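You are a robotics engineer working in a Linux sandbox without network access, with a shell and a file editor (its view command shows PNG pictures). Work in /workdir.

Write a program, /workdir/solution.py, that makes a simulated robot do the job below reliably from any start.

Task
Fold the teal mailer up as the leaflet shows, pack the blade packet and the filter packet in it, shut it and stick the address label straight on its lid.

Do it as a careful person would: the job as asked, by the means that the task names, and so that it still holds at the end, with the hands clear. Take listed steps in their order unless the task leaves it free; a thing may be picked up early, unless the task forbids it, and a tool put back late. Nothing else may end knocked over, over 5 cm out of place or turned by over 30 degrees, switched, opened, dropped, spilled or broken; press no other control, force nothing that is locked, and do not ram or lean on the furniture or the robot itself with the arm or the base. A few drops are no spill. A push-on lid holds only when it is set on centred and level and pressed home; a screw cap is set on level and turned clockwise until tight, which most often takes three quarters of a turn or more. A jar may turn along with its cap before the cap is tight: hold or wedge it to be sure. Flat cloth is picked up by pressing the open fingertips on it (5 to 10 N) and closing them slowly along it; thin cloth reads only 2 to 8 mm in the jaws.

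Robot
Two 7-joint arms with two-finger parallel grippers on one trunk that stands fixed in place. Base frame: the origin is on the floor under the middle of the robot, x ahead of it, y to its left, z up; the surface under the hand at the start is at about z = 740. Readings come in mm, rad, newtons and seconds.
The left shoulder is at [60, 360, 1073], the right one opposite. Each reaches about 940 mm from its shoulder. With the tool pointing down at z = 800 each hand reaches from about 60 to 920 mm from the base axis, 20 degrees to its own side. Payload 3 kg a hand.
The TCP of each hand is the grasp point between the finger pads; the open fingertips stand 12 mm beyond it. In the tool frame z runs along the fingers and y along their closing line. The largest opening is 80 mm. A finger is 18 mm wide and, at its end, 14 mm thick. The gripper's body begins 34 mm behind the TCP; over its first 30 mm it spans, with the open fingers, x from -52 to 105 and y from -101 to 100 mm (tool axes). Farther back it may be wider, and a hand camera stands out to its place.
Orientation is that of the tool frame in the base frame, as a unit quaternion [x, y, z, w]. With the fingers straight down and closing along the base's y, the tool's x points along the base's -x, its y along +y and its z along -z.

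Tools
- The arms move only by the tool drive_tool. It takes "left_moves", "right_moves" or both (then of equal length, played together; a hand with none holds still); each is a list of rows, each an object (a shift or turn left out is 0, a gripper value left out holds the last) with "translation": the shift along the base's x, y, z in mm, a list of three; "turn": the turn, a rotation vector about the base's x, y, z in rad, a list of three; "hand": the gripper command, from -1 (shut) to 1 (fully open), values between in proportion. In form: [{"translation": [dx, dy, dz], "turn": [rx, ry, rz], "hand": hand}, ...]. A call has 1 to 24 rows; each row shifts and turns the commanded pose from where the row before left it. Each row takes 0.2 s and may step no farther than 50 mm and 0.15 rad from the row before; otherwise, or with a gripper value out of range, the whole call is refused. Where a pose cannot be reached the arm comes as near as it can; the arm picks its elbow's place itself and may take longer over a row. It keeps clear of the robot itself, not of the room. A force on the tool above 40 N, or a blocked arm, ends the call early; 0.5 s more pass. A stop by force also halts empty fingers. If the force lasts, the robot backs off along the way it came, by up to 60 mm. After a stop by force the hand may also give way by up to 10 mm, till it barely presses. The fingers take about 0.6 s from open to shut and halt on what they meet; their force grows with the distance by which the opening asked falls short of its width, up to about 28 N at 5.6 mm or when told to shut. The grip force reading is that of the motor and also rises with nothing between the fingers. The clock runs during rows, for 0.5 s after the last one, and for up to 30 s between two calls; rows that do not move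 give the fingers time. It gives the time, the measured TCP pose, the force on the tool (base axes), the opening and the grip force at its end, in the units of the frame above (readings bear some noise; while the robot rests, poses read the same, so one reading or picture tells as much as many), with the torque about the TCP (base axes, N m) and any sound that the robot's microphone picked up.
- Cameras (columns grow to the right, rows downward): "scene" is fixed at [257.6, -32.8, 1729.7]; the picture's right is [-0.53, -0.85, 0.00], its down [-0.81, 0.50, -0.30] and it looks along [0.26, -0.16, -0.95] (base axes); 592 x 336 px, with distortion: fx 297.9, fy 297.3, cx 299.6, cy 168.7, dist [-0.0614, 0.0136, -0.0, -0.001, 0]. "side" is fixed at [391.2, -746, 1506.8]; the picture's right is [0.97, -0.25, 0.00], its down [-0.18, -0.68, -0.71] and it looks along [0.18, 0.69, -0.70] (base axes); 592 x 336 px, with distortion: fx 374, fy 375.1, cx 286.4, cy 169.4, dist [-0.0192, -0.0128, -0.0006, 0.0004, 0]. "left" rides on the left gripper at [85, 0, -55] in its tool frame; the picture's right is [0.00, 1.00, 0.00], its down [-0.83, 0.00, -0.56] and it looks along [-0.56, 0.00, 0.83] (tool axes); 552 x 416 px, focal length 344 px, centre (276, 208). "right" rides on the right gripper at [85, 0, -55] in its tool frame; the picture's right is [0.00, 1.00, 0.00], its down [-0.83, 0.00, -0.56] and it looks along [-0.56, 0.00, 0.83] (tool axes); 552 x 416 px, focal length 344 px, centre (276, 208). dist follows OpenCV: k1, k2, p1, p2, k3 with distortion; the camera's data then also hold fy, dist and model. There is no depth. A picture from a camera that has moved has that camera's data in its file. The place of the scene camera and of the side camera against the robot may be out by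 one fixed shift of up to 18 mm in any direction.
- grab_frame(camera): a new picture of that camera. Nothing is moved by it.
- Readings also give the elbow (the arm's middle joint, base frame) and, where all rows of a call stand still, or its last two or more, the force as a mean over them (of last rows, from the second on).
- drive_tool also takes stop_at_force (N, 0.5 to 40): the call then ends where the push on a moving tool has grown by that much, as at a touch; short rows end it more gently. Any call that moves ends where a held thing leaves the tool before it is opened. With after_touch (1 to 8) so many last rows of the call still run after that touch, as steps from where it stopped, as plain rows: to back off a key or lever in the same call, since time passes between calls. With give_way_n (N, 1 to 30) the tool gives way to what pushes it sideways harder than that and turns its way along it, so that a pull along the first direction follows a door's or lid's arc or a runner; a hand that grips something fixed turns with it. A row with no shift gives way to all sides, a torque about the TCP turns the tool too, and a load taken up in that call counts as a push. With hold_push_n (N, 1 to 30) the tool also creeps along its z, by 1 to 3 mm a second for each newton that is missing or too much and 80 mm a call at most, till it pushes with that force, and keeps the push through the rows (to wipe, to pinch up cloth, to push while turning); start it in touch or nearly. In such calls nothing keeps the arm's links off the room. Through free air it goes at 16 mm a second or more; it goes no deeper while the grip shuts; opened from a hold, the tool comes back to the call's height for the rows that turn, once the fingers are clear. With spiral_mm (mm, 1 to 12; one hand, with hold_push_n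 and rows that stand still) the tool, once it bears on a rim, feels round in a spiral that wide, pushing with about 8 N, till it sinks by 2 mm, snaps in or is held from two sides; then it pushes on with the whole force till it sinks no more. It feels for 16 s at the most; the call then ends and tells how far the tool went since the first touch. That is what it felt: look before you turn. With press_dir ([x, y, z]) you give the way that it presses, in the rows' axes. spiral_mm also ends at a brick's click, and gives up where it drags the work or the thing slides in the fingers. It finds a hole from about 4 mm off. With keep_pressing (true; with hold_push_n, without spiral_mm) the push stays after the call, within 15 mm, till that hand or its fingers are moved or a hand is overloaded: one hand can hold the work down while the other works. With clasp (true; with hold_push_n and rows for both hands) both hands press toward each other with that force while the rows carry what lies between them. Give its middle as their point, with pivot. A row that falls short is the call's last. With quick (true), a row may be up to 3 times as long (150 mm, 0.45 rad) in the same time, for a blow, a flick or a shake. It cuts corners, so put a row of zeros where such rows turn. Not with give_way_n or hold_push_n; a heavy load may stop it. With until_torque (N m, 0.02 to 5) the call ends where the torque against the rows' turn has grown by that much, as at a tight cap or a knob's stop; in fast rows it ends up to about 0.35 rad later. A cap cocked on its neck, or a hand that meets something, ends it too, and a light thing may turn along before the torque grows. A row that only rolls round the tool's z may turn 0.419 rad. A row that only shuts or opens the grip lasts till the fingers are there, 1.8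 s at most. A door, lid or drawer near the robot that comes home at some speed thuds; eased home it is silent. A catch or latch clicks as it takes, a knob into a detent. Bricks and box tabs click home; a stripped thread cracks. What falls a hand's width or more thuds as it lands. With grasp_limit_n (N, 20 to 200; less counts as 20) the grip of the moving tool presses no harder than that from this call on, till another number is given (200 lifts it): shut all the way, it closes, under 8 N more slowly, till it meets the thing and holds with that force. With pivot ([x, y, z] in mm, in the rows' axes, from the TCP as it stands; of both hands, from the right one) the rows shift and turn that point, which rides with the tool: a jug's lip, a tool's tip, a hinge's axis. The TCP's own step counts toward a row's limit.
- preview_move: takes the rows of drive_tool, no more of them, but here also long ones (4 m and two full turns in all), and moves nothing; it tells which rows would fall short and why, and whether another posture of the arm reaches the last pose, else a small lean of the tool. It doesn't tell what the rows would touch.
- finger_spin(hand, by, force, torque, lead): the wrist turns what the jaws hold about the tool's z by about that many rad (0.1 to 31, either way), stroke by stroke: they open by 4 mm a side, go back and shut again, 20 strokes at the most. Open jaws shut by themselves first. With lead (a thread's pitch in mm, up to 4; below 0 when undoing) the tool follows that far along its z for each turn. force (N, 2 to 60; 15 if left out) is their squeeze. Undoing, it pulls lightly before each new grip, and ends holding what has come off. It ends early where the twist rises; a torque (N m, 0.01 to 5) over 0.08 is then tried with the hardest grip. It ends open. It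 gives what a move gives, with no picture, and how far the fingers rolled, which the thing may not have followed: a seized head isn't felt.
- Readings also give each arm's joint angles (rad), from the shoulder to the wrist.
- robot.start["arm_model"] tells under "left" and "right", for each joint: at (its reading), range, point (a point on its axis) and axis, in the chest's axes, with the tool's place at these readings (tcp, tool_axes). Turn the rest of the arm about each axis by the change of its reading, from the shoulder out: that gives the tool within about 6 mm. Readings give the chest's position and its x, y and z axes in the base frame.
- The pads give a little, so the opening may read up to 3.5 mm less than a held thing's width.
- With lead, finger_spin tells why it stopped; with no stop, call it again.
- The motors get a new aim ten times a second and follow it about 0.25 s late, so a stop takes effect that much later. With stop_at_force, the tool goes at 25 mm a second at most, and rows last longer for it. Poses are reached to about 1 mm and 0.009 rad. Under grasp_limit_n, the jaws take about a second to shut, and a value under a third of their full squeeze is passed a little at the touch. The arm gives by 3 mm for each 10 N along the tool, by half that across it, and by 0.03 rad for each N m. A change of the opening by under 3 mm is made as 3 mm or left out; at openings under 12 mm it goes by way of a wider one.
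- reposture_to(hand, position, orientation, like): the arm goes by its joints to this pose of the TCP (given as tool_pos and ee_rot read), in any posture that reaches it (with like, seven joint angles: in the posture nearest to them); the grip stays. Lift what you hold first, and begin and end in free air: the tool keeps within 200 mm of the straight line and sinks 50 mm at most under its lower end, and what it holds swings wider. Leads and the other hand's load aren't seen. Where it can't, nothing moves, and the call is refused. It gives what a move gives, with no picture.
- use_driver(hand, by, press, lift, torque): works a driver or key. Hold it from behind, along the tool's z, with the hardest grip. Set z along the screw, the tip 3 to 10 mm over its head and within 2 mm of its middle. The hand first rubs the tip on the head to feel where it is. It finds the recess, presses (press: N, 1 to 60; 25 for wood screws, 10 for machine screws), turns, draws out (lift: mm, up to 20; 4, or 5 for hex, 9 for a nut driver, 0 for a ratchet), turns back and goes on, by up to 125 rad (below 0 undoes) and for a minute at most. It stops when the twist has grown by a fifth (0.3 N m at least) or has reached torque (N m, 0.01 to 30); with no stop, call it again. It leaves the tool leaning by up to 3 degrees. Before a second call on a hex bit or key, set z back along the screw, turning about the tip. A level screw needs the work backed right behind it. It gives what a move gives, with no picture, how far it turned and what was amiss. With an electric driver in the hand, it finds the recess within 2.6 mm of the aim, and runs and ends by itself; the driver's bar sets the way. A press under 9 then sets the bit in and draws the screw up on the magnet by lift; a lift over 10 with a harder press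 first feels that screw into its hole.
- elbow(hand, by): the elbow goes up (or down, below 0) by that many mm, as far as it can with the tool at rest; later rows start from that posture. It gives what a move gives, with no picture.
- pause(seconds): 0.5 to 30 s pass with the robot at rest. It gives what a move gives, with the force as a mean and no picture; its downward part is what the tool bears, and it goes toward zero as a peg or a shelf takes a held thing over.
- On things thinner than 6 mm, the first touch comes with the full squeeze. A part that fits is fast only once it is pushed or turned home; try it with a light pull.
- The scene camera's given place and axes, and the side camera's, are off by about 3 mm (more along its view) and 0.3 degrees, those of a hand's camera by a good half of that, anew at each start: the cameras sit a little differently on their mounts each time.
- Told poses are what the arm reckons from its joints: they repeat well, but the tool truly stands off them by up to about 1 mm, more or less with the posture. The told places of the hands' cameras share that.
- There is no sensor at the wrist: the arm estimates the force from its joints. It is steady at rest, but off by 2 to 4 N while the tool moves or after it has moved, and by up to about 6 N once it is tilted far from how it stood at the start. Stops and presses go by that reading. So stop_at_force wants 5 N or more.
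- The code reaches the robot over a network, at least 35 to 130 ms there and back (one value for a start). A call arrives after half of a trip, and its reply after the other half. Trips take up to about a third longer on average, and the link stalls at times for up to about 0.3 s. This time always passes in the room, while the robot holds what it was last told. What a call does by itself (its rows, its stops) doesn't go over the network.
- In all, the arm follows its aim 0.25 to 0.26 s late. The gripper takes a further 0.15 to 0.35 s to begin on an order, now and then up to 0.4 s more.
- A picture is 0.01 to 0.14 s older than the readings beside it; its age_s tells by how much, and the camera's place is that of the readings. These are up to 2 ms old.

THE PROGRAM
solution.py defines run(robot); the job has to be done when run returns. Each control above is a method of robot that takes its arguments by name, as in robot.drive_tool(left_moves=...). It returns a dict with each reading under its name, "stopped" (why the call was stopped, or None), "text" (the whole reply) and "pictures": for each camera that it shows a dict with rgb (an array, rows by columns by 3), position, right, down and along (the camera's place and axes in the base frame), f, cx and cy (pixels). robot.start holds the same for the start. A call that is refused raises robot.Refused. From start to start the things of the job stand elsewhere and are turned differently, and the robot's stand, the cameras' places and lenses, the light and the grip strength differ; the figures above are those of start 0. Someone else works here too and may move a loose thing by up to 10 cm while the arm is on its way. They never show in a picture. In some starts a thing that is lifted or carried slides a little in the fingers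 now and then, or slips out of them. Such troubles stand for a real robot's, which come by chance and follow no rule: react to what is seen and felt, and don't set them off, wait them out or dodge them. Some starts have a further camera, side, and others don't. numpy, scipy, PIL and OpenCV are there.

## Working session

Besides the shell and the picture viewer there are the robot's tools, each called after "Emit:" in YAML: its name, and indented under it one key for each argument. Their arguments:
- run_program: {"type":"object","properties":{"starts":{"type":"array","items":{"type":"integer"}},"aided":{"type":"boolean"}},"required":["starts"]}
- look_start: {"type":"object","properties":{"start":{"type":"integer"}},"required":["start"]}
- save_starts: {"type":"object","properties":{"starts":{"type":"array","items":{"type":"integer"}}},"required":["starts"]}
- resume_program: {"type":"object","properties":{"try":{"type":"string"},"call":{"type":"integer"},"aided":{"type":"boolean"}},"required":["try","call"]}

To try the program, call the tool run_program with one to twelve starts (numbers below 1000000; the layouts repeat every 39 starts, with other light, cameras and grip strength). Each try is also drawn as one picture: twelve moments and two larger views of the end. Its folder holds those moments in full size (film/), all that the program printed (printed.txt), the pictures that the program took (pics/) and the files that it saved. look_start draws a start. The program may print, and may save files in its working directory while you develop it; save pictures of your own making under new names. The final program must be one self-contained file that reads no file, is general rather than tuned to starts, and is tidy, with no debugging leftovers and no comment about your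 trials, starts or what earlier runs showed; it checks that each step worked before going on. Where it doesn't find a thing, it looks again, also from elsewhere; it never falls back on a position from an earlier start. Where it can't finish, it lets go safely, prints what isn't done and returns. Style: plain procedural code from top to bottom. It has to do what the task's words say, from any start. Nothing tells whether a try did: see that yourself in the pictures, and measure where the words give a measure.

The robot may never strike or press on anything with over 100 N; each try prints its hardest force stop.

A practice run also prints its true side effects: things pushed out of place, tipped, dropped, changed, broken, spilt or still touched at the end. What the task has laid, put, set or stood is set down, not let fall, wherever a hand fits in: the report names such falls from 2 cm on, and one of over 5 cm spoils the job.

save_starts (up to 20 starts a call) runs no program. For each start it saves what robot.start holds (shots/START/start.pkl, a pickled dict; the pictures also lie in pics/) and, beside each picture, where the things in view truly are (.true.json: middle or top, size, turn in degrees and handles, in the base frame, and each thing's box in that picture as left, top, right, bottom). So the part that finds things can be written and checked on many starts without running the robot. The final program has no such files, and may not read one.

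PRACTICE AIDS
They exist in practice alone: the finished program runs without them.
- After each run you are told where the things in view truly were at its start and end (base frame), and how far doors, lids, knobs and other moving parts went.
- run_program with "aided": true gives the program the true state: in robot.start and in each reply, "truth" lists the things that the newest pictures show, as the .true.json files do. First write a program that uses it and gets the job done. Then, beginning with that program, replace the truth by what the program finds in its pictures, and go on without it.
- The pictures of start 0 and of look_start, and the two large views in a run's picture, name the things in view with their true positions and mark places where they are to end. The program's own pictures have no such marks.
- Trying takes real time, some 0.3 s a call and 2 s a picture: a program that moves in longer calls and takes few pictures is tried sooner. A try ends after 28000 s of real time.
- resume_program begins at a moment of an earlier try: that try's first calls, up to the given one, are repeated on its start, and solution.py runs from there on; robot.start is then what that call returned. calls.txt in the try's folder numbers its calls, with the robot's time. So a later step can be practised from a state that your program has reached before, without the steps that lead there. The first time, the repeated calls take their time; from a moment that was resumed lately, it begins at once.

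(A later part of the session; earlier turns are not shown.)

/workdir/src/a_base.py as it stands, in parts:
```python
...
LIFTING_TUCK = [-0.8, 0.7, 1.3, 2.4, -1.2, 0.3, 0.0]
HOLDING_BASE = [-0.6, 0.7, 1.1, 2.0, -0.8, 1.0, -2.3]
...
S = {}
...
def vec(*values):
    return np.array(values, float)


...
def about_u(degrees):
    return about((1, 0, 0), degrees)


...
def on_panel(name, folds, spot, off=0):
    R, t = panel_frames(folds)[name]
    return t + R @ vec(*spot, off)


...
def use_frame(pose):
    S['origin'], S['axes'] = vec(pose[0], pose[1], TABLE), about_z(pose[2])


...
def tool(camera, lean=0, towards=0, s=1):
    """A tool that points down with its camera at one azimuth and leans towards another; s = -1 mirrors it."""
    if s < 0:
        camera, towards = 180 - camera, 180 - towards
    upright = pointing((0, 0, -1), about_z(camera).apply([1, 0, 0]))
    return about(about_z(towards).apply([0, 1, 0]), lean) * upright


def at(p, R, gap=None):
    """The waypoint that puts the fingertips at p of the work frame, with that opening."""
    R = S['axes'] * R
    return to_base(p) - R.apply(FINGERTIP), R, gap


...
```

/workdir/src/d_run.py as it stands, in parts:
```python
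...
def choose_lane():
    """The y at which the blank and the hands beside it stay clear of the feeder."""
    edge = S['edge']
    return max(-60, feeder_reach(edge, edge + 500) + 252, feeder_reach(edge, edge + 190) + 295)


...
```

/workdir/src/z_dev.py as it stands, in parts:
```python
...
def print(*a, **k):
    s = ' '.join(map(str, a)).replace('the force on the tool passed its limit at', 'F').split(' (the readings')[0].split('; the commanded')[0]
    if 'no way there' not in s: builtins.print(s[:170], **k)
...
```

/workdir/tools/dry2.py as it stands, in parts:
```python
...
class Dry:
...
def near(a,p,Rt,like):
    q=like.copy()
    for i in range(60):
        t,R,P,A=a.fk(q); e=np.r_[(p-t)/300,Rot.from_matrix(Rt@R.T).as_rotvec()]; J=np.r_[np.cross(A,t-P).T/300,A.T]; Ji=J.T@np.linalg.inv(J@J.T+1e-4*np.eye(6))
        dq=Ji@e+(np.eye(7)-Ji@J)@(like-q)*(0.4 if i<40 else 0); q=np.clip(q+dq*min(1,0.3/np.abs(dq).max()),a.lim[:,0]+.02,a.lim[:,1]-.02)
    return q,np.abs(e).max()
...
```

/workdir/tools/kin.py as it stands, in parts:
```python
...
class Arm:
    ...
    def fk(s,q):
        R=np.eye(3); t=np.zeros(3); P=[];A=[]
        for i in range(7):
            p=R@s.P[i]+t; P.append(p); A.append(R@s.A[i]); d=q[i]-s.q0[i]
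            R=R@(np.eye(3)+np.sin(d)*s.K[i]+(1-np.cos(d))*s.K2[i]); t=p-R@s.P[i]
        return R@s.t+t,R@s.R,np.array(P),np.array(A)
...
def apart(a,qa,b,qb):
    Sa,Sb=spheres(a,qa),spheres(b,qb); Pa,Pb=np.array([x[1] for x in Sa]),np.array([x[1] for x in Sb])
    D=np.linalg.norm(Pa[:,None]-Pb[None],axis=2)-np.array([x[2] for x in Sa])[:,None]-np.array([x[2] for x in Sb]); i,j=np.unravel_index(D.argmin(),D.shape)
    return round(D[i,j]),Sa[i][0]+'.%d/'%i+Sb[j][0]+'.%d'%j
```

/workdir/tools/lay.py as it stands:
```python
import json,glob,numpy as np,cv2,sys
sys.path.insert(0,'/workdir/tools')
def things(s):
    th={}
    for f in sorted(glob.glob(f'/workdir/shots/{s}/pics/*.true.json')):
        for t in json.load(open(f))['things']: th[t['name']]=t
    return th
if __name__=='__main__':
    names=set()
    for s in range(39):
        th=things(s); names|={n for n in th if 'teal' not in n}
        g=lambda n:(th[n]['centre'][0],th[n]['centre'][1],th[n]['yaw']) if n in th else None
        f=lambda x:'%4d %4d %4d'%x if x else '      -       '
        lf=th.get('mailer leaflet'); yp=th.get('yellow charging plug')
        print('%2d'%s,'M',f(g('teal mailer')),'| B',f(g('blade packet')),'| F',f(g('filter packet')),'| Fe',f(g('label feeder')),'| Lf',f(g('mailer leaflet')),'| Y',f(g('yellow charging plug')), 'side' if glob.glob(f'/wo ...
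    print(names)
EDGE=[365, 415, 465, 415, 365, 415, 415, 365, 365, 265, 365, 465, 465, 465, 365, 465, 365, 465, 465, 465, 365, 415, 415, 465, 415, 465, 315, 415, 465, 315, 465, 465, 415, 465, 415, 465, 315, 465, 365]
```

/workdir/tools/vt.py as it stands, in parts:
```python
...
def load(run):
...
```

```bash
cd /workdir; awk '$1>=228 && $1<=245' runs/077_start789/log.txt | cut -c1-330; echo; awk '$1>=84 && $1<=100' runs/077_start789/log.txt | cut -c1-300; ls -d runs/*start9 runs/*start48 runs/*start87 runs/*start126 | tail -8; ls tools
```

```text
228 485s from_any/attempt:329 | l(107 190 200) F(-1 -0 1) g79.7 q-1.3,0.8,1.8,2.7,-0.5,0.7,-0.5 | box(1 3) y90 z2 t0 | fr=93 tu=104 fe+=-34 w+=93 w-=93 
229 486s pinch/arrive:342 | l(47 190 100) F(-1 2 0) g43.5 q-0.7,0.7,1.3,2.6,-0.6,0.4,-0.5 | box(1 2) y90 z2 t0 | fr=93 tu=104 w+=93 w-=93 
230 488s pinch_tuck/pinch:353 | l(15 211 25) F(1 1 1) g43.5 q-0.3,0.8,0.9,2.6,-0.7,0.1,-0.4 | box(1 3) y90 z2 t0 | fr=93 tu=104 w+=93 w-=93 
231 490s pinch/grip:313 | l(15 210 25) F(1 1 1) g2.6 q-0.3,0.8,0.9,2.6,-0.7,0.1,-0.4 | box(1 -0) y90 z2 t0 | fr=93 tu=105 w+=93 w-=93 
232 493s fold_back_wall/carry:1104 | l(17 326 31) F(-0 1 2) g2.6 q0.0,0.6,0.7,2.8,-0.6,-0.2,-0.2 | box(4 114) y90 z3 t1 | fr=93 tu=104 w+=93 w-=93 
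233 494s fold_back_wall/carry:1106 | l(16 210 25) F(-1 2 2) g2.6 q0.1,0.6,0.7,2.8,-0.6,-0.2,-0.2 | box(1 -1) y90 z2 t0 | fr=93 tu=105 w+=93 w-=93 
234 497s from_any/attempt:329 | r(-66 -27 200) F(-0 -0 -1) g80.0 q-1.1,1.1,1.6,2.5,-1.1,0.9,-1.9 | box(1 -1) y90 z2 t0 | fr=93 tu=105 w+=93 fe-=-33 w-=93 
235 499s hold_down/arrive:342 | r(-6 -26 98) F(-0 -1 1) g0.0 q-0.7,1.1,1.3,2.4,-1.3,0.7,-1.7 | box(1 -0) y90 z2 t0 | fr=93 tu=105 fe+=-34 w+=93 fe-=-33 w-=93 
236 500s fold_back_wall/hold_down:367 | r(-7 -26 30) F(1 -1 1) g0.0 q-0.6,1.1,1.1,2.3,-1.5,0.6,-1.6 | box(1 -1) y90 z2 t0 | fr=93 tu=105 fe+=-34 w+=93 fe-=-33 w-=93 
237 502s fold_back_wall/hold_down:368 | r(-6 -27 10) F(-1 -1 0) g0.0 q-0.6,1.2,1.1,2.3,-1.5,0.6,-1.6 | box(1 -1) y90 z2 t0 | fr=93 tu=105 fe+=-34 w+=93 fe-=-33 w-=93 
238 503s hold_down/press:300 | r(-6 -27 5) F(-4 -1 24) g0.0 q-0.6,1.2,1.0,2.3,-1.5,0.6,-1.6 | box(1 -1) y90 z1 t0 | fr=93 tu=105 fe+=-34 w+=93 fe-=-33 w-=93 
239 507s fold_back_wall/fold_back_wall:1250 | l(16 208 4) F(2 14 2) g2.6 q0.8,0.5,0.2,2.8,-0.2,-0.6,-0.5 | r(-6 -27 5) F(-3 -1 26) g0.0 q-0.6,1.2,1.0,2.3,-1.5,0.6,-1.6 | box(2 -1) y90 z3 t2 | fr=93 ba=10 li=-32 tu=111 fe+=-34 w+=93 fe-=-33 w-=93 
240 508s fold_back_wall/fold_back_wall:1251 | l(16 199 1) F(5 12 -2) g2.6 q0.8,0.5,0.2,2.8,-0.0,-0.6,-0.5 | r(-6 -29 5) F(-2 -6 25) g0.0 q-0.6,1.2,1.0,2.3,-1.5,0.6,-1.6 | box(2 -3) y90 z3 t2 | fr=93 ba=20 li=-49 tu=116 fe+=-34 w+=93 fe-=-33 w-=93  left hand out of reach, approached as far as the arm can: row 3 (row 3: joint 6 at
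241 510s withdraw/grip:313 | l(14 195 3) F(-1 4 1) g30.1 q0.8,0.5,0.2,2.8,-0.0,-0.6,-0.6 | r(-6 -29 5) F(-2 -5 24) g0.0 q-0.6,1.2,1.0,2.3,-1.5,0.6,-1.6 | box(2 -3) y90 z1 t0 | fr=93 ba=10 li=-23 tu=119 fe+=-34 w+=93 fe-=-33 w-=93 
242 512s fold_back_wall/withdraw:385 | r(-31 -27 71) F(-0 -0 -1) g0.0 q-0.8,1.1,1.2,2.4,-1.4,0.7,-1.7 | box(1 -7) y90 z4 t2 | fr=93 ba=5 li=-22 tu=105 w+=93 fe-=-33 w-=93 
243 513s withdraw/rise:323 | r(-30 -28 200) F(1 -1 -1) g0.0 q-1.0,1.0,1.6,2.4,-1.0,0.9,-1.8 | box(1 -7) y90 z4 t2 | fr=93 ba=5 li=-22 tu=104 w+=93 fe-=-33 w-=93 
244 515s fold_back_wall/withdraw:385 | l(44 200 77) F(-0 -0 -1) g29.8 q0.6,0.2,0.4,3.0,-0.2,-0.4,-0.4 | box(1 -7) y90 z4 t2 | fr=93 ba=5 li=-21 tu=103 fe+=-34 w+=93 fe-=-33 w-=93 
245 517s withdraw/rise:323 | l(44 200 200) F(-1 1 0) g29.8 q0.3,-0.2,0.6,2.6,-2.5,-0.4,1.8 | box(1 -7) y90 z4 t2 | fr=93 ba=5 li=-21 tu=103 fe+=-34 w+=93 fe-=-33 w-=93 

85 134s from_any/attempt:329 | l(-92 -168 200) F(0 0 1) g80.0 q1.6,-0.6,-0.3,3.0,-1.0,0.9,-1.0 | box(-0 -2) y-90 z2 t0 |  
86 136s fold_at_edge/arrive:342 | l(-32 -167 68) F(-1 1 2) g0.0 q1.6,0.1,-0.3,2.8,-1.4,0.5,-0.6 | box(-0 -2) y-90 z2 t0 |  
87 139s from_any/attempt:329 | r(72 28 200) F(2 1 2) g80.0 q0.9,0.2,-0.3,2.1,0.4,1.5,0.3 | box(-0 -2) y-90 z2 t0 |  
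88 140s hold_down/arrive:342 | r(12 28 99) F(1 -1 2) g80.0 q0.9,0.5,-0.2,2.0,0.5,1.3,0.3 | box(-0 -2) y-90 z2 t0 |  
89 141s fold_at_edge/hold_down:367 | r(12 28 31) F(3 0 2) g80.0 q0.9,0.6,-0.2,2.0,0.6,1.2,0.2 | box(-0 -2) y-90 z2 t0 |  
90 143s fold_at_edge/hold_down:368 | r(12 28 10) F(2 1 2) g80.0 q0.9,0.7,-0.2,2.0,0.6,1.2,0.2 | box(-0 -2) y-90 z2 t0 |  
91 145s hold_down/press:300 | r(11 28 9) F(7 -5 24) g80.0 q0.9,0.7,-0.2,2.0,0.6,1.2,0.2 | box(-0 -2) y-90 z1 t0 |  
92 147s fold_mailer/fold_at_edge:1192 | l(-32 -110 -25) F(1 0 1) g0.0 q1.5,0.5,-0.4,2.5,-1.8,0.3,-0.2 | r(11 29 9) F(6 -4 23) g80.0 q0.9,0.7,-0.2,2.0,0.6,1.2,0.2 | box(-1 -2) y-90 z1 t0 |  
93 148s fold_at_edge/sweep:1186 | l(-32 -109 -23) F(0 0 -0) g0.0 q1.5,0.5,-0.4,2.5,-1.8,0.3,-0.2 | r(11 30 9) F(2 0 4) g80.0 q0.9,0.7,-0.2,2.0,0.6,1.2,0.2 | box(-1 0) y-91 z1 t0 |  stopped in row 3 (right hand): the force on the tool passed its limit at 40 N (the readings are from after the stop); t
94 150s withdraw/grip:313 | r(11 30 9) F(1 -0 2) g80.0 q0.9,0.7,-0.2,2.0,0.6,1.2,0.2 | box(-1 0) y-91 z1 t0 |  
95 152s fold_mailer/withdraw:385 | r(12 83 68) F(1 -1 2) g80.0 q0.8,0.7,-0.3,1.8,0.5,1.4,0.3 | box(-1 1) y-91 z1 t0 |  
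96 153s withdraw/rise:323 | r(11 84 199) F(1 1 -0) g80.0 q0.8,0.4,-0.3,1.8,0.4,1.6,0.4 | box(-1 0) y-91 z1 t0 |  
97 154s fold_mailer/withdraw:385 | l(-33 -151 44) F(0 1 1) g0.0 q1.6,0.2,-0.3,2.7,-1.5,0.5,-0.5 | box(-1 0) y-91 z1 t0 |  
98 156s withdraw/rise:323 | l(-33 -150 200) F(1 2 1) g0.0 q1.6,-0.4,-0.3,2.8,-1.0,0.8,-1.1 | box(-1 1) y-91 z1 t0 |  
99 159s from_any/attempt:329 | l(-240 67 310) F(2 -2 0) g0.0 q-0.1,-0.5,0.4,2.6,0.2,1.1,-1.4 | box(-1 1) y-91 z1 t0 |  
100 162s from_any/attempt:329 | r(240 72 310) F(-1 0 1) g80.0 q-0.1,-0.5,0.4,2.6,0.2,1.1,-1.5 | box(-1 0) y-91 z1 t0 |  
runs/048_start9
runs/049_start9
runs/053_start9
runs/056_start48
runs/057_start87
runs/058_start87
runs/059_start126
runs/060_start9
L
W
dry.py
dry2.py
ed.py
geo.py
geom.py
kin.py
lay.py
mk
mkdev
mkfinal
mkres
mont.py
post.py
pq
pr
recs.py
rect.py
sim.py
summ.py
t_labels.py
t_mailer.py
t_packets.py
t_shut.py
t_survey.py
top.py
vt.py
```

```bash
cd /workdir; for r in 056_start48 058_start87 059_start126 060_start9; do echo $r; grep "fold_back_wall/fold_back_wall\|fold_back_wall/carry" runs/$r/log.txt | cut -c1-110 | head -8; done; ls -d runs/*start{26,29,36,65,68,75,107,221,231} 2>/dev/null| tail; cat tools/kin.py; cat tools/pq | head -40
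```

```text
056_start48
058_start87
059_start126
204 443s fold_back_wall/carry:1075 | l(15 323 30) F(3 2 -1) g2.6 q0.1,0.6,0.7,2.8,-0.6,-0.2,-0.2 | box(-2 112)
205 444s fold_back_wall/carry:1077 | l(15 211 24) F(2 2 -1) g2.6 q0.1,0.6,0.7,2.8,-0.6,-0.2,-0.2 | box(-1 0) y
060_start9
runs/047_start29
runs/054_start26
runs/055_start26
runs/056_start68
runs/056_start75
runs/057_start107
runs/073_start221
runs/073_start231
import numpy as np
from scipy.spatial.transform import Rotation as Rot
def skew(a): return np.array([[0,-a[2],a[1]],[a[2],0,-a[0]],[-a[1],a[0],0]])
class Arm:
    def __init__(s,m,chest=(0,0,1073)):
        s.q0=np.array(m['at']); s.lim=np.array(m['range']); s.P=np.array(m['point'])+chest; s.A=np.array(m['axis']); s.A/=np.linalg.norm(s.A,axis=1)[:,None]
        s.t=np.array(m['tcp'])+chest; s.R=Rot.from_matrix(np.array(m['tool_axes']).T).as_matrix(); s.K=[skew(a) for a in s.A]; s.K2=[k@k for k in s.K]
    def fk(s,q):
        R=np.eye(3); t=np.zeros(3); P=[];A=[]
        for i in range(7):
            p=R@s.P[i]+t; P.append(p); A.append(R@s.A[i]); d=q[i]-s.q0[i]
            R=R@(np.eye(3)+np.sin(d)*s.K[i]+(1-np.cos(d))*s.K2[i]); t=p-R@s.P[i]
        return R@s.t+t,R@s.R,np.array(P),np.array(A)
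    def ik(s,p,Rt,q,it=25):
        q=q.copy(); mid=s.lim.mean(1); rng=(s.lim[:,1]-s.lim[:,0])/2
        for k in range(it):
            t,R,P,A=s.fk(q); e=np.r_[(p-t)/300,Rot.from_matrix(Rt@R.T).as_rotvec()]
            if k>2 and np.abs(e).max()<3e-4: break
            J=np.r_[np.cross(A,t-P).T/300,A.T]; Ji=J.T@np.linalg.inv(J@J.T+2e-3*np.eye(6))
            x=(q-mid)/rng; g=-0.25*x**9
            dq=Ji@e+((np.eye(7)-Ji@J)@g if k<it-6 else 0); q=np.clip(q+dq*min(1,0.4/np.abs(dq).max()),s.lim[:,0],s.lim[:,1])
        t,R,P,A=s.fk(q)
        return q,np.linalg.norm(p-t)+200*Rot.from_matrix(Rt@R.T).magnitude()
    def margin(s,q): return np.minimum(q-s.lim[:,0],s.lim[:,1]-q)
    def caps(s,q):
        t,R,P,A=s.fk(q); z=R[:,2]
        f=P[4]-A[4]*np.sign(A[4]@(P[4]-P[3]))*384
        return {'upper':(P[0],P[2],65),'elbow':(P[3]-A[3]*45,P[3]+A[3]*45,60),'fore':(f,P[4],62),'w5':(P[4]-A[5]*70,P[4]+A[5]*70,52),'w6':(t-z*150,t-z*240,48)}
def segd(a,b,c,d):
    s=np.linspace(0,1,15)[:,None]; X=a+(b-a)*s; v=d-c; k=np.clip((X-c)@v/(v@v),0,1)
    return np.linalg.norm(X-c-k[:,None]*v,axis=1).min()
def spheres(s,q):
    t,R,P,A=s.fk(q); S=[]
    o=P[5]+A[5]*((P[4]-P[5])@A[5]); m=s.A[0][2]; z5=m*A[4]; y5=m*A[5]; x5=np.cross(y5,z5)
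    for c,r in(((0,30,0),50),((0,82,0),50),((0,0,-220),55),((0,52,-180),42),((0,80,-140),32),((0,85,-110),32),((0,90,-80),32),((0,95,-50),32),((0,-9,0),50)): S.append(('l5',o+c[0]*x5+c[1]*y5+c[2]*z5,r))
    z=R[:,2]
    for d in(245,210,175,140): S.append(('l6' if d>200 else 'l7',t-z*d,45))
    S.append(('l6',(o+t-z*210)/2,45))
    e=P[3]+A[3]*((P[2]-P[3])@A[3])
    for d in(-60,-20,20,60): S.append(('el',e+A[3]*d,55))
    for d in(290,325): S.append(('l4',o-z5*d,56))
    for d in np.linspace(0,250,6): S.append(('up',P[1]+m*A[2]*d,60))
    return S
def apart(a,qa,b,qb):
    Sa,Sb=spheres(a,qa),spheres(b,qb); Pa,Pb=np.array([x[1] for x in Sa]),np.array([x[1] for x in Sb])
    D=np.linalg.norm(Pa[:,None]-Pb[None],axis=2)-np.array([x[2] for x in Sa])[:,None]-np.array([x[2] for x in Sb]); i,j=np.unravel_index(D.argmin(),D.shape)
    return round(D[i,j]),Sa[i][0]+'.%d/'%i+Sb[j][0]+'.%d'%j
#!/bin/bash
/workdir/tools/pr $1 | sed 's/[lr][fb]e=\(88\|89\|90\|91\) *//g; s/[lr]\(iw\|ow\|wt\)=\(88\|89\|90\|91\) *//g; s/[lr]lw=9[0-9] *//g' | cut -c1-170
```

```bash
cd /workdir; for r in 059_start126 073_start221 073_start231 073_start233; do echo $r; grep -A12 "fold_back_wall/carry" runs/$r/log.txt | grep "fold_back_wall:\|dwell"| cut -c1-260 | head -8; done; cat tools/dry2.py | head -60; ls shots | head -50 | tr '\n' ' '
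```

```text
059_start126
211 457s fold_mailer/fold_back_wall:1221 | l(16 206 -3) F(1 13 1) g2.6 q0.8,0.6,0.2,2.8,-0.1,-0.6,-0.5 | r(-5 -31 6) F(-3 1 24) g0.0 q-0.6,1.2,1.0,2.3,-1.5,0.6,-1.6 | box(-0 -1) y90 z5 t4 | fr=91 ba=4 li=-31 tu=114 fe+=-31 w+=93 fe-=-31 w-=92 
212 461s fold_mailer/fold_back_wall:1222 | l(15 181 26) F(4 9 -4) g2.6 q0.9,0.4,0.2,2.9,0.0,-0.5,-0.6 | r(-5 -33 5) F(-2 -3 19) g0.0 q-0.6,1.2,1.0,2.3,-1.5,0.6,-1.6 | box(-0 -3) y90 z2 t0 | fr=91 ba=55 li=-81 tu=110 fe+=-31 w+=93 fe-=-31 w-=92 
213 464s fold_mailer/fold_back_wall:1223 | l(15 115 71) F(3 7 -1) g2.6 q-0.0,0.4,0.8,2.7,-0.6,-0.1,-0.3 | r(-5 -33 5) F(-3 -3 22) g0.0 q-0.6,1.2,1.0,2.3,-1.5,0.6,-1.6 | box(-0 -2) y90 z1 t0 | fr=91 ba=134 li=-131 tu=90 fe+=-31 w+=93 fe-=-31 w-=92 
214 479s fold_back_wall/dwell:309 | l(15 114 71) F(4 6 -2) g2.6 q-0.0,0.4,0.8,2.7,-0.6,-0.1,-0.3 | r(-5 -33 5) F(-1 -3 21) g0.0 q-0.6,1.2,1.0,2.3,-1.5,0.6,-1.6 | box(-0 -3) y90 z1 t0 | fr=91 ba=134 li=-131 tu=90 fe+=-31 w+=93 fe-=-31 w-=92 
215 482s fold_mailer/fold_back_wall:1225 | l(14 161 84) F(1 1 -1) g2.6 q-0.5,0.6,1.2,2.8,-0.6,0.1,-0.3 | r(-5 -33 5) F(-2 -2 22) g0.0 q-0.6,1.2,1.0,2.3,-1.5,0.6,-1.6 | box(-0 -2) y90 z1 t0 | fr=91 ba=79 li=-77 tu=104 fe+=-31 w+=93 fe-=-31 w-=92 
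073_start221
236 507s fold_mailer/fold_back_wall:1249 | l(16 208 3) F(1 13 2) g2.6 q0.7,0.5,0.2,2.8,-0.3,-0.5,-0.4 | r(-6 -34 6) F(-4 0 22) g0.0 q-0.3,0.9,0.7,2.2,-0.9,0.3,-2.0 | box(-0 -2) y90 z4 t3 | fr=90 ba=3 li=-25 tu=110 fe+=-33 w+=93 fe-=-32 w-=93 
237 510s fold_mailer/fold_back_wall:1250 | l(15 178 26) F(1 7 -3) g2.6 q0.8,0.4,0.1,2.8,-0.2,-0.5,-0.5 | r(-6 -35 6) F(-2 -4 20) g0.0 q-0.3,0.9,0.7,2.2,-0.9,0.3,-2.0 | box(-1 -4) y90 z3 t2 | fr=90 ba=55 li=-84 tu=110 fe+=-33 w+=93 fe-=-32 w-=93 
238 513s fold_mailer/fold_back_wall:1251 | l(14 112 72) F(-0 11 1) g2.6 q-0.2,0.5,0.8,2.6,-0.7,-0.0,-0.3 | r(-6 -35 5) F(-3 -3 22) g0.0 q-0.3,0.9,0.7,2.2,-0.9,0.3,-2.0 | box(-1 -3) y90 z1 t0 | fr=90 ba=136 li=-132 tu=88 fe+=-33 w+=93 fe-=-32 w-=93 
239 529s fold_back_wall/dwell:317 | l(14 112 72) F(0 9 1) g2.6 q-0.2,0.5,0.8,2.6,-0.7,-0.0,-0.3 | r(-6 -35 5) F(-3 -3 21) g0.0 q-0.3,0.9,0.7,2.2,-0.9,0.3,-2.0 | box(-1 -3) y90 z1 t0 | fr=90 ba=137 li=-133 tu=88 fe+=-33 w+=93 fe-=-32 be-=-4 w-=93 
240 531s fold_mailer/fold_back_wall:1253 | l(14 157 85) F(-2 -1 0) g2.6 q-0.5,0.6,1.2,2.7,-0.6,0.2,-0.4 | r(-6 -35 5) F(-2 -3 22) g0.0 q-0.3,0.9,0.7,2.2,-0.9,0.3,-2.0 | box(-1 -3) y90 z1 t0 | fr=90 ba=82 li=-81 tu=103 fe+=-33 w+=93 fe-=-32 w-=93 
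073_start231
213 461s fold_mailer/fold_back_wall:1249 | l(15 209 6) F(3 12 4) g2.8 q-0.2,0.9,0.9,2.4,-2.0,0.4,0.9 | r(-5 -33 6) F(1 -3 21) g0.0 q-0.8,1.3,1.1,2.2,-1.5,0.8,-1.8 | box(2 -3) y90 z4 t3 | fr=91 ba=3 li=-22 tu=107 fe+=-30 w+=94 fe-=-30 w-=92 
214 465s fold_mailer/fold_back_wall:1250 | l(15 177 26) F(-1 6 -0) g2.8 q-0.2,0.8,1.0,2.5,-2.1,0.4,0.9 | r(-6 -35 6) F(0 -7 19) g0.0 q-0.8,1.3,1.1,2.2,-1.5,0.8,-1.8 | box(1 -6) y90 z4 t3 | fr=91 ba=52 li=-85 tu=111 fe+=-30 w+=94 fe-=-30 w-=92 
215 468s fold_mailer/fold_back_wall:1251 | l(14 112 72) F(0 8 3) g2.8 q-0.3,0.8,1.0,2.4,-1.4,0.3,0.2 | r(-6 -35 5) F(0 -7 21) g0.0 q-0.8,1.3,1.1,2.2,-1.5,0.8,-1.8 | box(1 -4) y90 z1 t0 | fr=91 ba=136 li=-132 tu=88 fe+=-30 w+=94 fe-=-30 w-=92 
216 483s fold_back_wall/dwell:317 | l(15 111 72) F(0 6 3) g2.8 q-0.3,0.8,1.0,2.4,-1.4,0.3,0.2 | r(-6 -34 5) F(1 -6 21) g0.0 q-0.8,1.3,1.1,2.2,-1.5,0.8,-1.8 | box(1 -4) y90 z1 t0 | fr=91 ba=137 li=-133 tu=88 fe+=-30 w+=94 fe-=-30 be-=-4 w-=92 
217 485s fold_mailer/fold_back_wall:1253 | l(14 156 84) F(-3 -0 3) g2.6 q-0.5,0.9,1.2,2.5,-1.1,0.4,0.0 | r(-6 -34 5) F(1 -6 21) g0.0 q-0.8,1.3,1.1,2.2,-1.5,0.8,-1.8 | box(1 -4) y90 z1 t0 | fr=91 ba=82 li=-81 tu=103 fe+=-30 w+=94 fe-=-30 w-=92 
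073_start233
213 480s fold_mailer/fold_back_wall:1249 | l(16 207 2) F(4 10 3) g2.8 q0.6,0.5,0.1,2.7,-0.6,-0.4,-0.3 | r(-6 -33 7) F(1 0 22) g0.0 q-0.3,0.9,0.8,2.1,-0.9,0.4,-2.1 | box(0 -2) y90 z5 t4 | fr=91 li=-27 tu=111 fe+=-33 w+=92 fe-=-33 w-=92 
214 483s fold_mailer/fold_back_wall:1250 | l(15 179 26) F(1 5 -3) g2.8 q0.8,0.5,-0.0,2.7,-0.5,-0.4,-0.4 | r(-6 -37 13) F(1 -9 21) g0.0 q-0.3,0.9,0.8,2.0,-0.9,0.4,-2.1 | box(-0 -9) y90 z18 t17 | fr=97 ba=16 li=-72 tu=120 fe+=-33 o+=3 w+=92 fe-=-32 o-=3 w-=92 
215 486s fold_mailer/fold_back_wall:1251 | l(15 113 72) F(-1 5 2) g2.8 q-0.3,0.6,0.9,2.5,-0.8,0.1,-0.4 | r(-6 -35 5) F(-0 -3 20) g0.0 q-0.3,0.9,0.8,2.0,-0.9,0.4,-2.1 | box(-1 -3) y90 z1 t0 | fr=91 ba=136 li=-132 tu=88 fe+=-33 w+=92 fe-=-32 w-=92 
216 502s fold_back_wall/dwell:317 | r(-6 -35 5) F(0 -2 22) g0.0 q-0.3,0.9,0.8,2.0,-0.9,0.4,-2.1 | box(-1 -4) y90 z1 t0 | fr=91 ba=136 li=-133 tu=89 fe+=-33 w+=92 fe-=-32 be-=-3 w-=92 
217 504s fold_mailer/fold_back_wall:1253 | l(15 159 85) F(2 -1 0) g2.6 q-0.6,0.7,1.1,2.5,-0.6,0.3,-0.5 | r(-6 -35 5) F(-0 -2 21) g0.0 q-0.3,0.9,0.8,2.0,-0.9,0.4,-2.1 | box(-1 -3) y90 z1 t0 | fr=91 ba=80 li=-78 tu=103 fe+=-33 w+=92 fe-=-32 w-=92 
"kinematics-only run of src/ over layouts: reach, joint limits, arm-arm, hand vs feeder/leaflet"
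import sys,pickle,traceback,numpy as np,os
sys.path.insert(0,'/workdir/tools')
from kin import *; from lay import things,EDGE
from geom import hand_parts
H=('left','right')
def dense(V):
    return np.concatenate([V,(V[:,None]*.5+V[None]*.5).reshape(-1,3),(V[:,None]*.25+V[None]*.75).reshape(-1,3)])
HP=np.unique(np.concatenate([dense(V) for V in hand_parts(0).values()]).round(),axis=0)
class Dry:
    class Refused(Exception): pass
    def __init__(s,k):
        s.start=pickle.load(open(f'/workdir/shots/{k}/start.pkl','rb')); s.th=things(k); s.edge=EDGE[k]; s.W={}; s.t=0; s.path=[]
        s.arm={h:Arm(s.start['arm_model'][h]) for h in H}; s.q={h:np.array(s.start[h+'_joint angles']) for h in H}
        s.cmd={h:[np.array(s.start[h+'_tool_pos']),Rot.from_quat(s.start[h+'_ee_rot']),80.] for h in H}
        l=s.th.get('address label'); y=np.radians(l['yaw']); s.feeder=np.r_[np.array(l['centre'][:2])+45*np.array([-np.sin(y),np.cos(y)]),l['yaw']]
    def where(s):
        st=[f for f in traceback.extract_stack() if f.filename=='src' and f.name not in('call','move','move_pressing','run','ensure','fold_mailer','repose','grip','press','rise')]
        return '/'.join(f.name for f in st[-3:])+(':%d'%st[-1].lineno if os.environ.get('LINE') else '')
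    def w(s,k,v,t=''):
        k=(s.at,k)
        if v<s.W.get(k,(1e9,))[0]: s.W[k]=(round(float(v),2),t)
    def check(s,hs,ik=True):
        s.path.append((s.at,{h:(s.cmd[h][0].copy(),s.cmd[h][1].as_matrix(),s.q[h].copy()) for h in H}))
        for h in hs:
            p,R=s.cmd[h][:2]
            if ik:
                s.q[h],e=s.arm[h].ik(p,R.as_matrix(),s.q[h],it=12)
                if e>2: s.w(h+'_unreach',-e)
            mg=s.arm[h].margin(s.q[h])
            if mg.min()<0.06: s.w(h+'_lim',mg.min(),'j%d'%(mg.argmin()+1))
            P=R.apply(HP)+p; sp=spheres(s.arm[h],s.q[h]); C=np.array([x[1] for x in sp]); r=np.r_[np.zeros(len(P)),[x[2] for x in sp]]; P=np.r_[P,C]
            Q=Rot.from_euler('z',-s.feeder[2],degrees=True).apply(P-np.r_[s.feeder[:2],740])
            d=min((np.linalg.norm(np.maximum(np.maximum(lo-Q,Q-hi),0),axis=1)-r).min() for lo,hi in(((-60,-59,0),(60,59,75)),((-25,-83,70),(25,-59,78))))
            if d<12 and 'peel' not in s.at and 'come_to' not in s.at: s.w(h+'_feeder',d)
            z=P[:,2]-740; d=np.maximum(s.edge+425+np.clip(z,0,290)*0.45-P[:,0],z-290)-r
            if d[np.abs(P[:,1])<330].min(initial=99)<10: s.w(h+'_leaflet',d[np.abs(P[:,1])<330].min())
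            d=np.maximum(z,P[:,0]-165)-r
            if d.min()<20: s.w(h+'_platform',d.min())
            Pw=P[:len(HP)+14]; d=np.hypot(np.hypot(Pw[:,0]-60,np.abs(Pw[:,1])-360),np.maximum(Pw[:,2]-1073,0))-95-r[:len(HP)+14]
            if d.min()<20: s.w(h+'_trunk',d.min())
        dd,t=apart(s.arm['left'],s.q['left'],s.arm['right'],s.q['right'])
        if dd<58: s.w('arms',dd,t)
    def reply(s):
        r={'stopped':None,'text':'','time':s.t,'pictures':{'left':None,'right':None}}
        for h in H: r.update({h+'_tool_pos':s.cmd[h][0],h+'_ee_rot':s.cmd[h][1].as_quat(),h+'_finger_gap':max(2,s.cmd[h][2]),h+'_ft_force':[0,0,0],h+'_joint angles':s.q[h]})
        return r
    def pause(s,seconds): s.t+=seconds; return s.reply()
    def grab_frame(s,camera): return s.reply()
    def preview_move(s,right_moves):
        q=s.q['right']; p,R=s.cmd['right'][:2]; r=s.reply()
        for m in right_moves:
            for k in range(3):
                p=p+np.array(m['translation'])/3; q,e=s.arm['right'].ik(p,R.as_matrix(),q,it=12)
                if e>2 or s.arm['right'].margin(q).min()<0.04: r['text']='out of reach'
        return r
    def reposture_to(s,hand,position,orientation,like):
        s.at=s.where(); a=s.arm[hand]; q0=s.q[hand].copy(); p=np.array(position); Rt=Rot.from_quat(orientation).as_matrix(); like=np.array(like,float); q=like.copy()
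        for i in range(60):
            t,R,P,A=a.fk(q); e=np.r_[(p-t)/300,Rot.from_matrix(Rt@R.T).as_rotvec()]; J=np.r_[np.cross(A,t-P).T/300,A.T]; Ji=J.T@np.linalg.inv(J@J.T+1e-4*np.eye(6))
0 1 10 11 12 13 14 15 16 17 18 19 2 20 21 22 23 24 25 26 27 28 29 3 30 31 32 33 34 35 36 37 38 4 5 6 7 8 9 
```

```bash
cd /workdir; cat > /tmp/k.py <<'E'
import sys,pickle,numpy as np
sys.path.insert(0,'tools'); from kin import *
exec(open('src/a_base.py').read())
st=pickle.load(open('shots/9/start.pkl','rb')); A=Arm(st['arm_model']['left']); print(A.lim.round(2).tolist())
def dls(p,Rt,q):
    q=q.copy()
    for k in range(12):
        t,R,P,Ax=A.fk(q); e=np.r_[(p-t)/1000,Rot.from_matrix(Rt@R.T).as_rotvec()]
        J=np.r_[np.cross(Ax,t-P).T/1000,Ax.T]; q=q+J.T@np.linalg.solve(J@J.T+1e-5*np.eye(6),e)
    return q
def sim(edge,lane,lean,k,overhang=35,q0=(-0.3,0.8,0.9,2.6,-0.7,0.1,-0.4),u=15,show=False):
    use_frame((edge+267.7-18,lane,90)); R=about_u(14)*tool(0,lean,0,1); p=on_panel('tuck',{'tuck':104},(u,240))
    w=at(p,R); q=dls(w[0],w[1].as_matrix(),np.array(q0)); last=w; out=[]
    use_frame((edge+112+overhang,lane,90)); off=p-vec(0,216.6,1.5)
    def tent(back,slope,wrist):
        c=on_panel('lid',{'back':back,'lid':slope-back},(0,216.6)); return at(c+about_u(wrist*k).apply(off),about_u(wrist*k)*R)
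    def oe(b): a=np.radians(b); return -np.degrees(np.arctan2(58*np.sin(a),58+overhang-58*np.cos(a)))
    way=[at(p,R)]+[tent(b,oe(b),w) for b,w in ((4,-4),(8,-8),(12,-12),(16,-15),(20,-17))]+[tent(30,-30,-20),tent(45,-30,-22),tent(60,-27,-24),tent(80,-21,-24),tent(100,-12,-22),tent(120,-3,-18),tent(139,5,-14)]
    for w in way:
        for f in np.linspace(0,1,6)[1:]:
            q=dls(last[0]+(w[0]-last[0])*f,(Rot.from_rotvec((w[1]*last[1].inv()).as_rotvec()*f)*last[1]).as_matrix(),q)
        last=w; out.append(q)
        if show: print(q.round(2))
    o=np.array(out); return o[:,5].min().round(2),o[:,3].max().round(2)
sim(268,-13,22,1,show=True)
for edge in (265,315):
  for lean in (10,22,28):
    for k in (1,.6,.3): print(edge,lean,k,[sim(edge,l,lean,k) for l in (-60,-13,40,90)])
E
python /tmp/k.py | sed 's/np.float64//g'
```

```text
[[-2.86, 2.86], [-1.73, 1.73], [-2.86, 2.86], [0.1, 3.04], [-2.86, 2.86], [-0.58, 3.12], [-3.65, 2.08]]
[ 0.14  0.56  0.62  2.79 -0.65 -0.22 -0.2 ]
[ 0.37  0.52  0.46  2.81 -0.54 -0.33 -0.24]
[ 0.57  0.51  0.34  2.82 -0.4  -0.43 -0.31]
[ 0.73  0.52  0.25  2.83 -0.27 -0.5  -0.38]
[ 0.83  0.54  0.2   2.83 -0.17 -0.56 -0.43]
[ 0.88  0.55  0.17  2.82 -0.12 -0.59 -0.46]
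[ 0.95  0.54  0.14  2.83 -0.05 -0.61 -0.49]
[ 0.97  0.5   0.12  2.85 -0.02 -0.6  -0.51]
[ 1.    0.44  0.1   2.86  0.02 -0.58 -0.54]
[ 0.95  0.37  0.1   2.87 -0.03 -0.51 -0.54]
[ 0.8   0.3   0.15  2.86 -0.19 -0.41 -0.47]
[ 0.48  0.28  0.32  2.81 -0.51 -0.29 -0.3 ]
[ 0.06  0.35  0.62  2.73 -0.76 -0.15 -0.18]
265 10 1 [((-0.17), (2.63)), ((-0.29), (2.79)), ((-0.39), (2.95)), ((-0.5), (3.07))]
265 10 0.6 [((-0.04), (2.6)), ((-0.16), (2.73)), ((-0.26), (2.87)), ((-0.35), (3.0))]
265 10 0.3 [((0.05), (2.59)), ((-0.04), (2.71)), ((-0.13), (2.84)), ((-0.21), (2.94))]
265 22 1 [((-0.52), (2.76)), ((-0.62), (2.88)), ((-0.73), (3.0)), ((-0.84), (3.1))]
265 22 0.6 [((-0.41), (2.71)), ((-0.49), (2.83)), ((-0.57), (2.95)), ((-0.63), (3.05))]
265 22 0.3 [((-0.32), (2.68)), ((-0.38), (2.79)), ((-0.44), (2.91)), ((-0.48), (3.01))]
265 28 1 [((-0.68), (2.77)), ((-0.78), (2.89)), ((-0.89), (3.0)), ((-0.98), (3.1))]
265 28 0.6 [((-0.56), (2.74)), ((-0.63), (2.85)), ((-0.71), (2.96)), ((-0.76), (3.06))]
265 28 0.3 [((-0.46), (2.71)), ((-0.52), (2.82)), ((-0.57), (2.94)), ((-0.59), (3.03))]
315 10 1 [((-0.06), (2.53)), ((-0.26), (2.66)), ((-0.36), (2.84)), ((-0.45), (2.97))]
315 10 0.6 [((0.06), (2.51)), ((-0.03), (2.63)), ((-0.16), (2.75)), ((-0.26), (2.85))]
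315 10 0.3 [((0.16), (2.51)), ((0.09), (2.63)), ((0.02), (2.75)), ((-0.03), (2.85))]
315 22 1 [((-0.46), (2.68)), ((-0.54), (2.8)), ((-0.63), (2.91)), ((-0.7), (3.01))]
315 22 0.6 [((-0.33), (2.62)), ((-0.39), (2.74)), ((-0.45), (2.85)), ((-0.49), (2.95))]
315 22 0.3 [((-0.2), (2.6)), ((-0.26), (2.7)), ((-0.3), (2.81)), ((-0.32), (2.9))]
315 28 1 [((-0.6), (2.7)), ((-0.68), (2.81)), ((-0.76), (2.92)), ((-0.81), (3.01))]
315 28 0.6 [((-0.46), (2.65)), ((-0.52), (2.76)), ((-0.56), (2.87)), ((-0.59), (2.95))]
315 28 0.3 [((-0.34), (2.63)), ((-0.39), (2.73)), ((-0.41), (2.84)), ((-0.41), (2.92))]
```

```bash
cd /workdir; sed -n 60,200p tools/dry2.py; grep -h "edge [0-9]" runs/07[0-5]*/printed.txt | head -0; python - <<'E'
import sys; sys.path.insert(0,'tools')
from lay import EDGE; print(EDGE)
E
```

```text
            t,R,P,A=a.fk(q); e=np.r_[(p-t)/300,Rot.from_matrix(Rt@R.T).as_rotvec()]; J=np.r_[np.cross(A,t-P).T/300,A.T]; Ji=J.T@np.linalg.inv(J@J.T+1e-4*np.eye(6))
            dq=Ji@e+(np.eye(7)-Ji@J)@(like-q)*(0.4 if i<48 else 0); q=np.clip(q+dq*min(1,0.3/np.abs(dq).max()),a.lim[:,0]+.02,a.lim[:,1]-.02)
        if np.abs(e).max()>0.01 and 'come_to' in s.at: print('   refused',like); raise s.Refused('')
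        if np.abs(e).max()>0.01: s.w(hand+'_repose_fail',-np.abs(e).max(),str(q.round(1)))
        s.at+='~'; s.t+=0.5+np.abs(q-q0).max()
        for k in np.linspace(0,1,6)[1:]:
            s.q[hand]=q0+k*(q-q0); t,R,_,_=a.fk(s.q[hand]); s.cmd[hand][:2]=t,Rot.from_matrix(R); s.check([hand],False)
        s.cmd[hand][:2]=p,Rot.from_quat(orientation); return s.reply()
    def drive_tool(s,left_moves=None,right_moves=None,**kw):
        s.at=s.where(); mv={h:m for h,m in(('left',left_moves),('right',right_moves)) if m}; N=len(next(iter(mv.values()))); assert N<=24 and all(len(m)==N for m in mv.values()); acc=0
        for i in range(N):
            for h,m in mv.items():
                dp,v=np.array(m[i].get('translation',[0,0,0.])),np.array(m[i].get('turn',[0,0,0.])); assert np.linalg.norm(dp)<=50 and np.linalg.norm(v)<=.15
                c=s.cmd[h]; c[0]=c[0]+dp; c[1]=Rot.from_rotvec(v)*c[1]; acc+=np.linalg.norm(dp)+200*np.linalg.norm(v)
                if 'hand' in m[i]: c[2]=(m[i]['hand']+1)*40
            if acc>25 or i==N-1 and acc>1: s.check(mv); acc=0
        s.t+=N*.2+.6; return s.reply()
def go(k,patch=''):
    rb=Dry(k); G={}
    exec(compile(''.join(open('/workdir/src/'+f).read() for f in('a_base.py','b_vision.py','c_steps.py','d_run.py'))+patch,'src','exec'),G); S=G['S']
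    pose=lambda n:np.array([*rb.th[n]['centre'][:2],rb.th[n]['yaw']],float)
    def read_table(v): S['edge']=rb.edge; S['pose'].update(mailer=pose('teal mailer'),blade=pose('blade packet'),filter=pose('filter packet'),feeder=rb.feeder,label=pose('address label'))
    no=lambda *a,**k:None
    G.update(read_table=read_table,read_mailer=lambda v,e,*a:S['folds'].update(e),read_flat=no,read_packet=no,read_label=no,read_held_label=no,check_packet_held=no,print=lambda *a:'is folded' in a[0] or print(*a))
    G.update({n:no for n in G.get('DRY_SKIP',())})
    G['run'](rb); rb.G=G; return rb
def best(rbs,tag,h,n=16,top=5,other=True,likes=None):
    "search postures for hand h over the first contiguous stretch of path whose tags match"
    import re; o=[x for x in H if x!=h][0]; segs=[]
    for rb in rbs:
        I=[i for i,(a,_) in enumerate(rb.path) if re.search(tag,a)]; cut=[j for j in range(1,len(I)) if I[j]-I[j-1]>12]; I=I[:cut[0]] if cut else I
        last=max(j for j,i in enumerate(I) if j==0 or (rb.path[i][0].endswith('~') and np.abs(rb.path[i][1][h][0]-rb.path[i-1][1][h][0]).max()>0 and j<len(I)*0.6))
        P=[rb.path[i][1] for i in I[last+1:]]; P=[w for j,w in enumerate(P) if j%2==0]; segs.append(P)
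    out=[]; seen=[]
    for like in likes or [[0.5-q3,0.6,q3,2.1,q5,0.6,q7] for q3 in(-0.9,-0.4,0.1,0.6,1.0,1.4) for q5 in(-1.8,0,1.8) for q7 in(-2.6,-0.8,1.0)]:
        res=[];q0=None
        for rb,P in zip(rbs,segs):
            a=rb.arm[h]; q,e=near(a,*P[0][h][:2],np.array(like if q0 is None else q0,float))
            if q0 is None:
                if e>0.01 or any(np.abs(q-x).max()<0.25 for x in seen): break
                q0=q; seen.append(q)
            mg,cl=9,999
            for w in P:
                q,e=a.ik(*w[h][:2],q,it=12); mg=min(mg,a.margin(q).min() if e<3 else -e/100)
                if other: cl=min(cl,apart(a,q,rb.arm[o],w[o][2])[0])
            res.append((round(float(mg),2),int(cl)))
            if mg<-0.3: break
        else: out.append((min(min(m/0.3,c/70) for m,c in res),q0.round(1).tolist(),res))
    for x in sorted(out,reverse=True)[:top]: print('   %.2f'%x[0],x[1],x[2])
def near(a,p,Rt,like):
    q=like.copy()
    for i in range(60):
        t,R,P,A=a.fk(q); e=np.r_[(p-t)/300,Rot.from_matrix(Rt@R.T).as_rotvec()]; J=np.r_[np.cross(A,t-P).T/300,A.T]; Ji=J.T@np.linalg.inv(J@J.T+1e-4*np.eye(6))
        dq=Ji@e+(np.eye(7)-Ji@J)@(like-q)*(0.4 if i<40 else 0); q=np.clip(q+dq*min(1,0.3/np.abs(dq).max()),a.lim[:,0]+.02,a.lim[:,1]-.02)
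    return q,np.abs(e).max()
if __name__=='__main__':
    for k in map(int,sys.argv[1:]):
        rb=go(k); print('==',k,'edge',rb.edge,'lane',round(rb.G['S']['lane']),'t',round(rb.t))
        for (a,n),v in rb.W.items():
            if not(a.endswith('~') and n=='arms' and v[0]>20): print('   ',a,n,*v)
[365, 415, 465, 415, 365, 415, 415, 365, 365, 265, 365, 465, 465, 465, 365, 465, 365, 465, 465, 465, 365, 415, 415, 465, 415, 465, 315, 415, 465, 315, 465, 465, 415, 465, 415, 465, 315, 465, 365]
```

```bash
cd /workdir; cat > /tmp/k2.py <<'E'
import sys,pickle,numpy as np
sys.path.insert(0,'tools'); from kin import *; from lay import EDGE,things
import dry2
for f in('a_base','c_steps','d_run'): exec(open(f'src/{f}.py').read())
st=pickle.load(open('shots/9/start.pkl','rb')); A=Arm(st['arm_model']['left']); B=Arm(st['arm_model']['right'])
def dls(A,p,Rt,q):
    q=q.copy()
    for k in range(8):
        t,R,P,Ax=A.fk(q); e=np.r_[(p-t)/1000,Rot.from_matrix(Rt@R.T).as_rotvec()]
        J=np.r_[np.cross(Ax,t-P).T/1000,Ax.T]; q=q+J.T@np.linalg.solve(J@J.T+1e-5*np.eye(6),e)
    return q
def go(A,q,last,w):
    for f in np.linspace(0,1,5)[1:]:
        q=dls(A,last[0]+(w[0]-last[0])*f,(Rot.from_rotvec((w[1]*last[1].inv()).as_rotvec()*f)*last[1]).as_matrix(),q)
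    return q
def sim(edge,lane,lean,k,overhang=35,u=15):
    use_frame((edge+267.7-18,lane,90)); R=about_u(14)*tool(0,lean,0,1); p=on_panel('tuck',{'tuck':104},(u,240))
    p1=p+R.apply([0,0,-85]); w0=at(vec(p1[0]+60,p1[1],200),R); q,_=dry2.near(A,w0[0],w0[1].as_matrix(),np.array(LIFTING_TUCK))
    w1=at(p1,R); q=go(A,q,w0,w1); last=at(p,R); q=go(A,q,w1,last); out=[]
    use_frame((edge+112+overhang,lane,90)); off=p-vec(0,216.6,1.5)
    Rr=tool(-90,18,-175); r0=at(vec(-66,-27,200),Rr); qr,_=dry2.near(B,r0[0],r0[1].as_matrix(),np.array(HOLDING_BASE)); r1=at(vec(-6,-27,98),Rr); qr=go(B,qr,r0,r1); qr=go(B,qr,r1,at(vec(-6,-29,5),Rr))
    def tent(back,slope,wrist):
        c=on_panel('lid',{'back':back,'lid':slope-back},(0,216.6)); return at(c+about_u(wrist*k).apply(off),about_u(wrist*k)*R)
    def oe(b): a=np.radians(b); return -np.degrees(np.arctan2(58*np.sin(a),58+overhang-58*np.cos(a)))
    way=[at(p,R)]+[tent(b,oe(b),w) for b,w in ((4,-4),(8,-8),(12,-12),(16,-15),(20,-17))]+[tent(30,-30,-20),tent(45,-30,-22),tent(60,-27,-24),tent(80,-21,-24),tent(100,-12,-22),tent(120,-3,-18),tent(139,5,-14),tent(120,2,-10),tent(100,0,-5),tent(80,2,0)]
    ap=[]
    for w in way:
        q=go(A,q,last,w); last=w; out.append(q); ap.append(apart(A,q,B,qr))
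    o=np.array(out); return '%.2f %.2f %d %s'%(o[:,5].min(),o[:,3].max(),*min(ap))
S['pose']={}
L={}
for k in range(39):
    rb=dry2.Dry(k); S['edge']=rb.edge; S['pose']['feeder']=rb.feeder; L[k]=(rb.edge,round(choose_lane()))
print(sorted(L.values()))
for e,l in [(265,-13),(265,30),(315,-60),(315,0),(315,40),(365,-60),(365,40),(415,-60),(465,-60),(465,40)]:
    print(e,l,*[' | %d: %s'%(lean,sim(e,l,lean,1)) for lean in (22,16,12,8)])
E
python /tmp/k2.py
```

```text
[(265, -13), (315, -60), (315, -60), (315, -11), (365, -60), (365, -60), (365, -60), (365, -60), (365, -60), (365, -60), (365, -46), (365, -21), (365, -14), (415, -55), (415, -46), (415, -43), (415, -31), (415, -22), (415, -22), (415, -11), (415, 11), (415, 38), (415, 71), (465, -60), (465, -60), (465, -60), (465, -48), (465, -39), (465, -27), (465, -19), (465, -18), (465, -11), (465, 2), (465, 14), (465, 25), (465, 26), (465, 88), (465, 123), (465, 124)]
265 -13  | 22: 0.21 2.70 113 l7.12/l7.11  | 16: 0.29 2.68 104 l7.12/l7.11  | 12: 0.34 2.66 99 l7.12/l7.11  | 8: 0.41 2.63 93 l7.12/l7.11
265 30  | 22: 0.31 2.79 113 l7.12/l7.11  | 16: 0.35 2.77 104 l7.12/l7.11  | 12: 0.38 2.75 99 l7.12/l7.11  | 8: 0.43 2.73 93 l7.12/l7.11
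315 -60  | 22: 0.16 2.52 106 l7.12/l5.1  | 16: 0.28 2.48 92 l7.12/l5.1  | 12: 0.37 2.46 82 l7.12/l5.1  | 8: 0.45 2.45 73 l7.12/l5.1
315 0  | 22: 0.24 2.64 111 l7.12/l5.1  | 16: 0.31 2.62 97 l7.12/l5.1  | 12: 0.37 2.60 87 l7.12/l5.1  | 8: 0.43 2.59 78 l7.12/l5.1
315 40  | 22: 0.30 2.72 113 l7.12/l7.11  | 16: 0.34 2.69 99 l7.12/l5.1  | 12: 0.39 2.68 90 l7.12/l5.1  | 8: 0.44 2.67 80 l7.12/l5.1
365 -60  | 22: 0.19 2.43 89 l7.12/l5.1  | 16: 0.32 2.40 74 l7.12/l5.1  | 12: 0.40 2.39 65 l7.12/l5.1  | 8: 0.48 2.38 55 l7.12/l5.1
365 40  | 22: 0.26 2.62 98 l7.12/l5.1  | 16: 0.34 2.61 84 l7.12/l5.1  | 12: 0.39 2.60 74 l7.12/l5.1  | 8: 0.45 2.59 64 l7.12/l5.1
415 -60  | 22: 0.22 2.34 75 l7.12/l5.1  | 16: 0.35 2.32 60 l7.12/l5.1  | 12: 0.43 2.30 50 l7.12/l5.1  | 8: 0.52 2.29 40 l7.12/l5.1
465 -60  | 22: 0.25 2.24 63 l7.12/l5.1  | 16: 0.38 2.22 48 l7.12/l5.1  | 12: 0.47 2.21 38 l7.12/l5.1  | 8: 0.56 2.20 28 l7.12/l5.1
465 40  | 22: 0.27 2.43 73 l7.12/l5.1  | 16: 0.36 2.41 58 l7.12/l5.1  | 12: 0.43 2.40 48 l7.12/l5.1  | 8: 0.50 2.40 38 l7.12/l5.1
```

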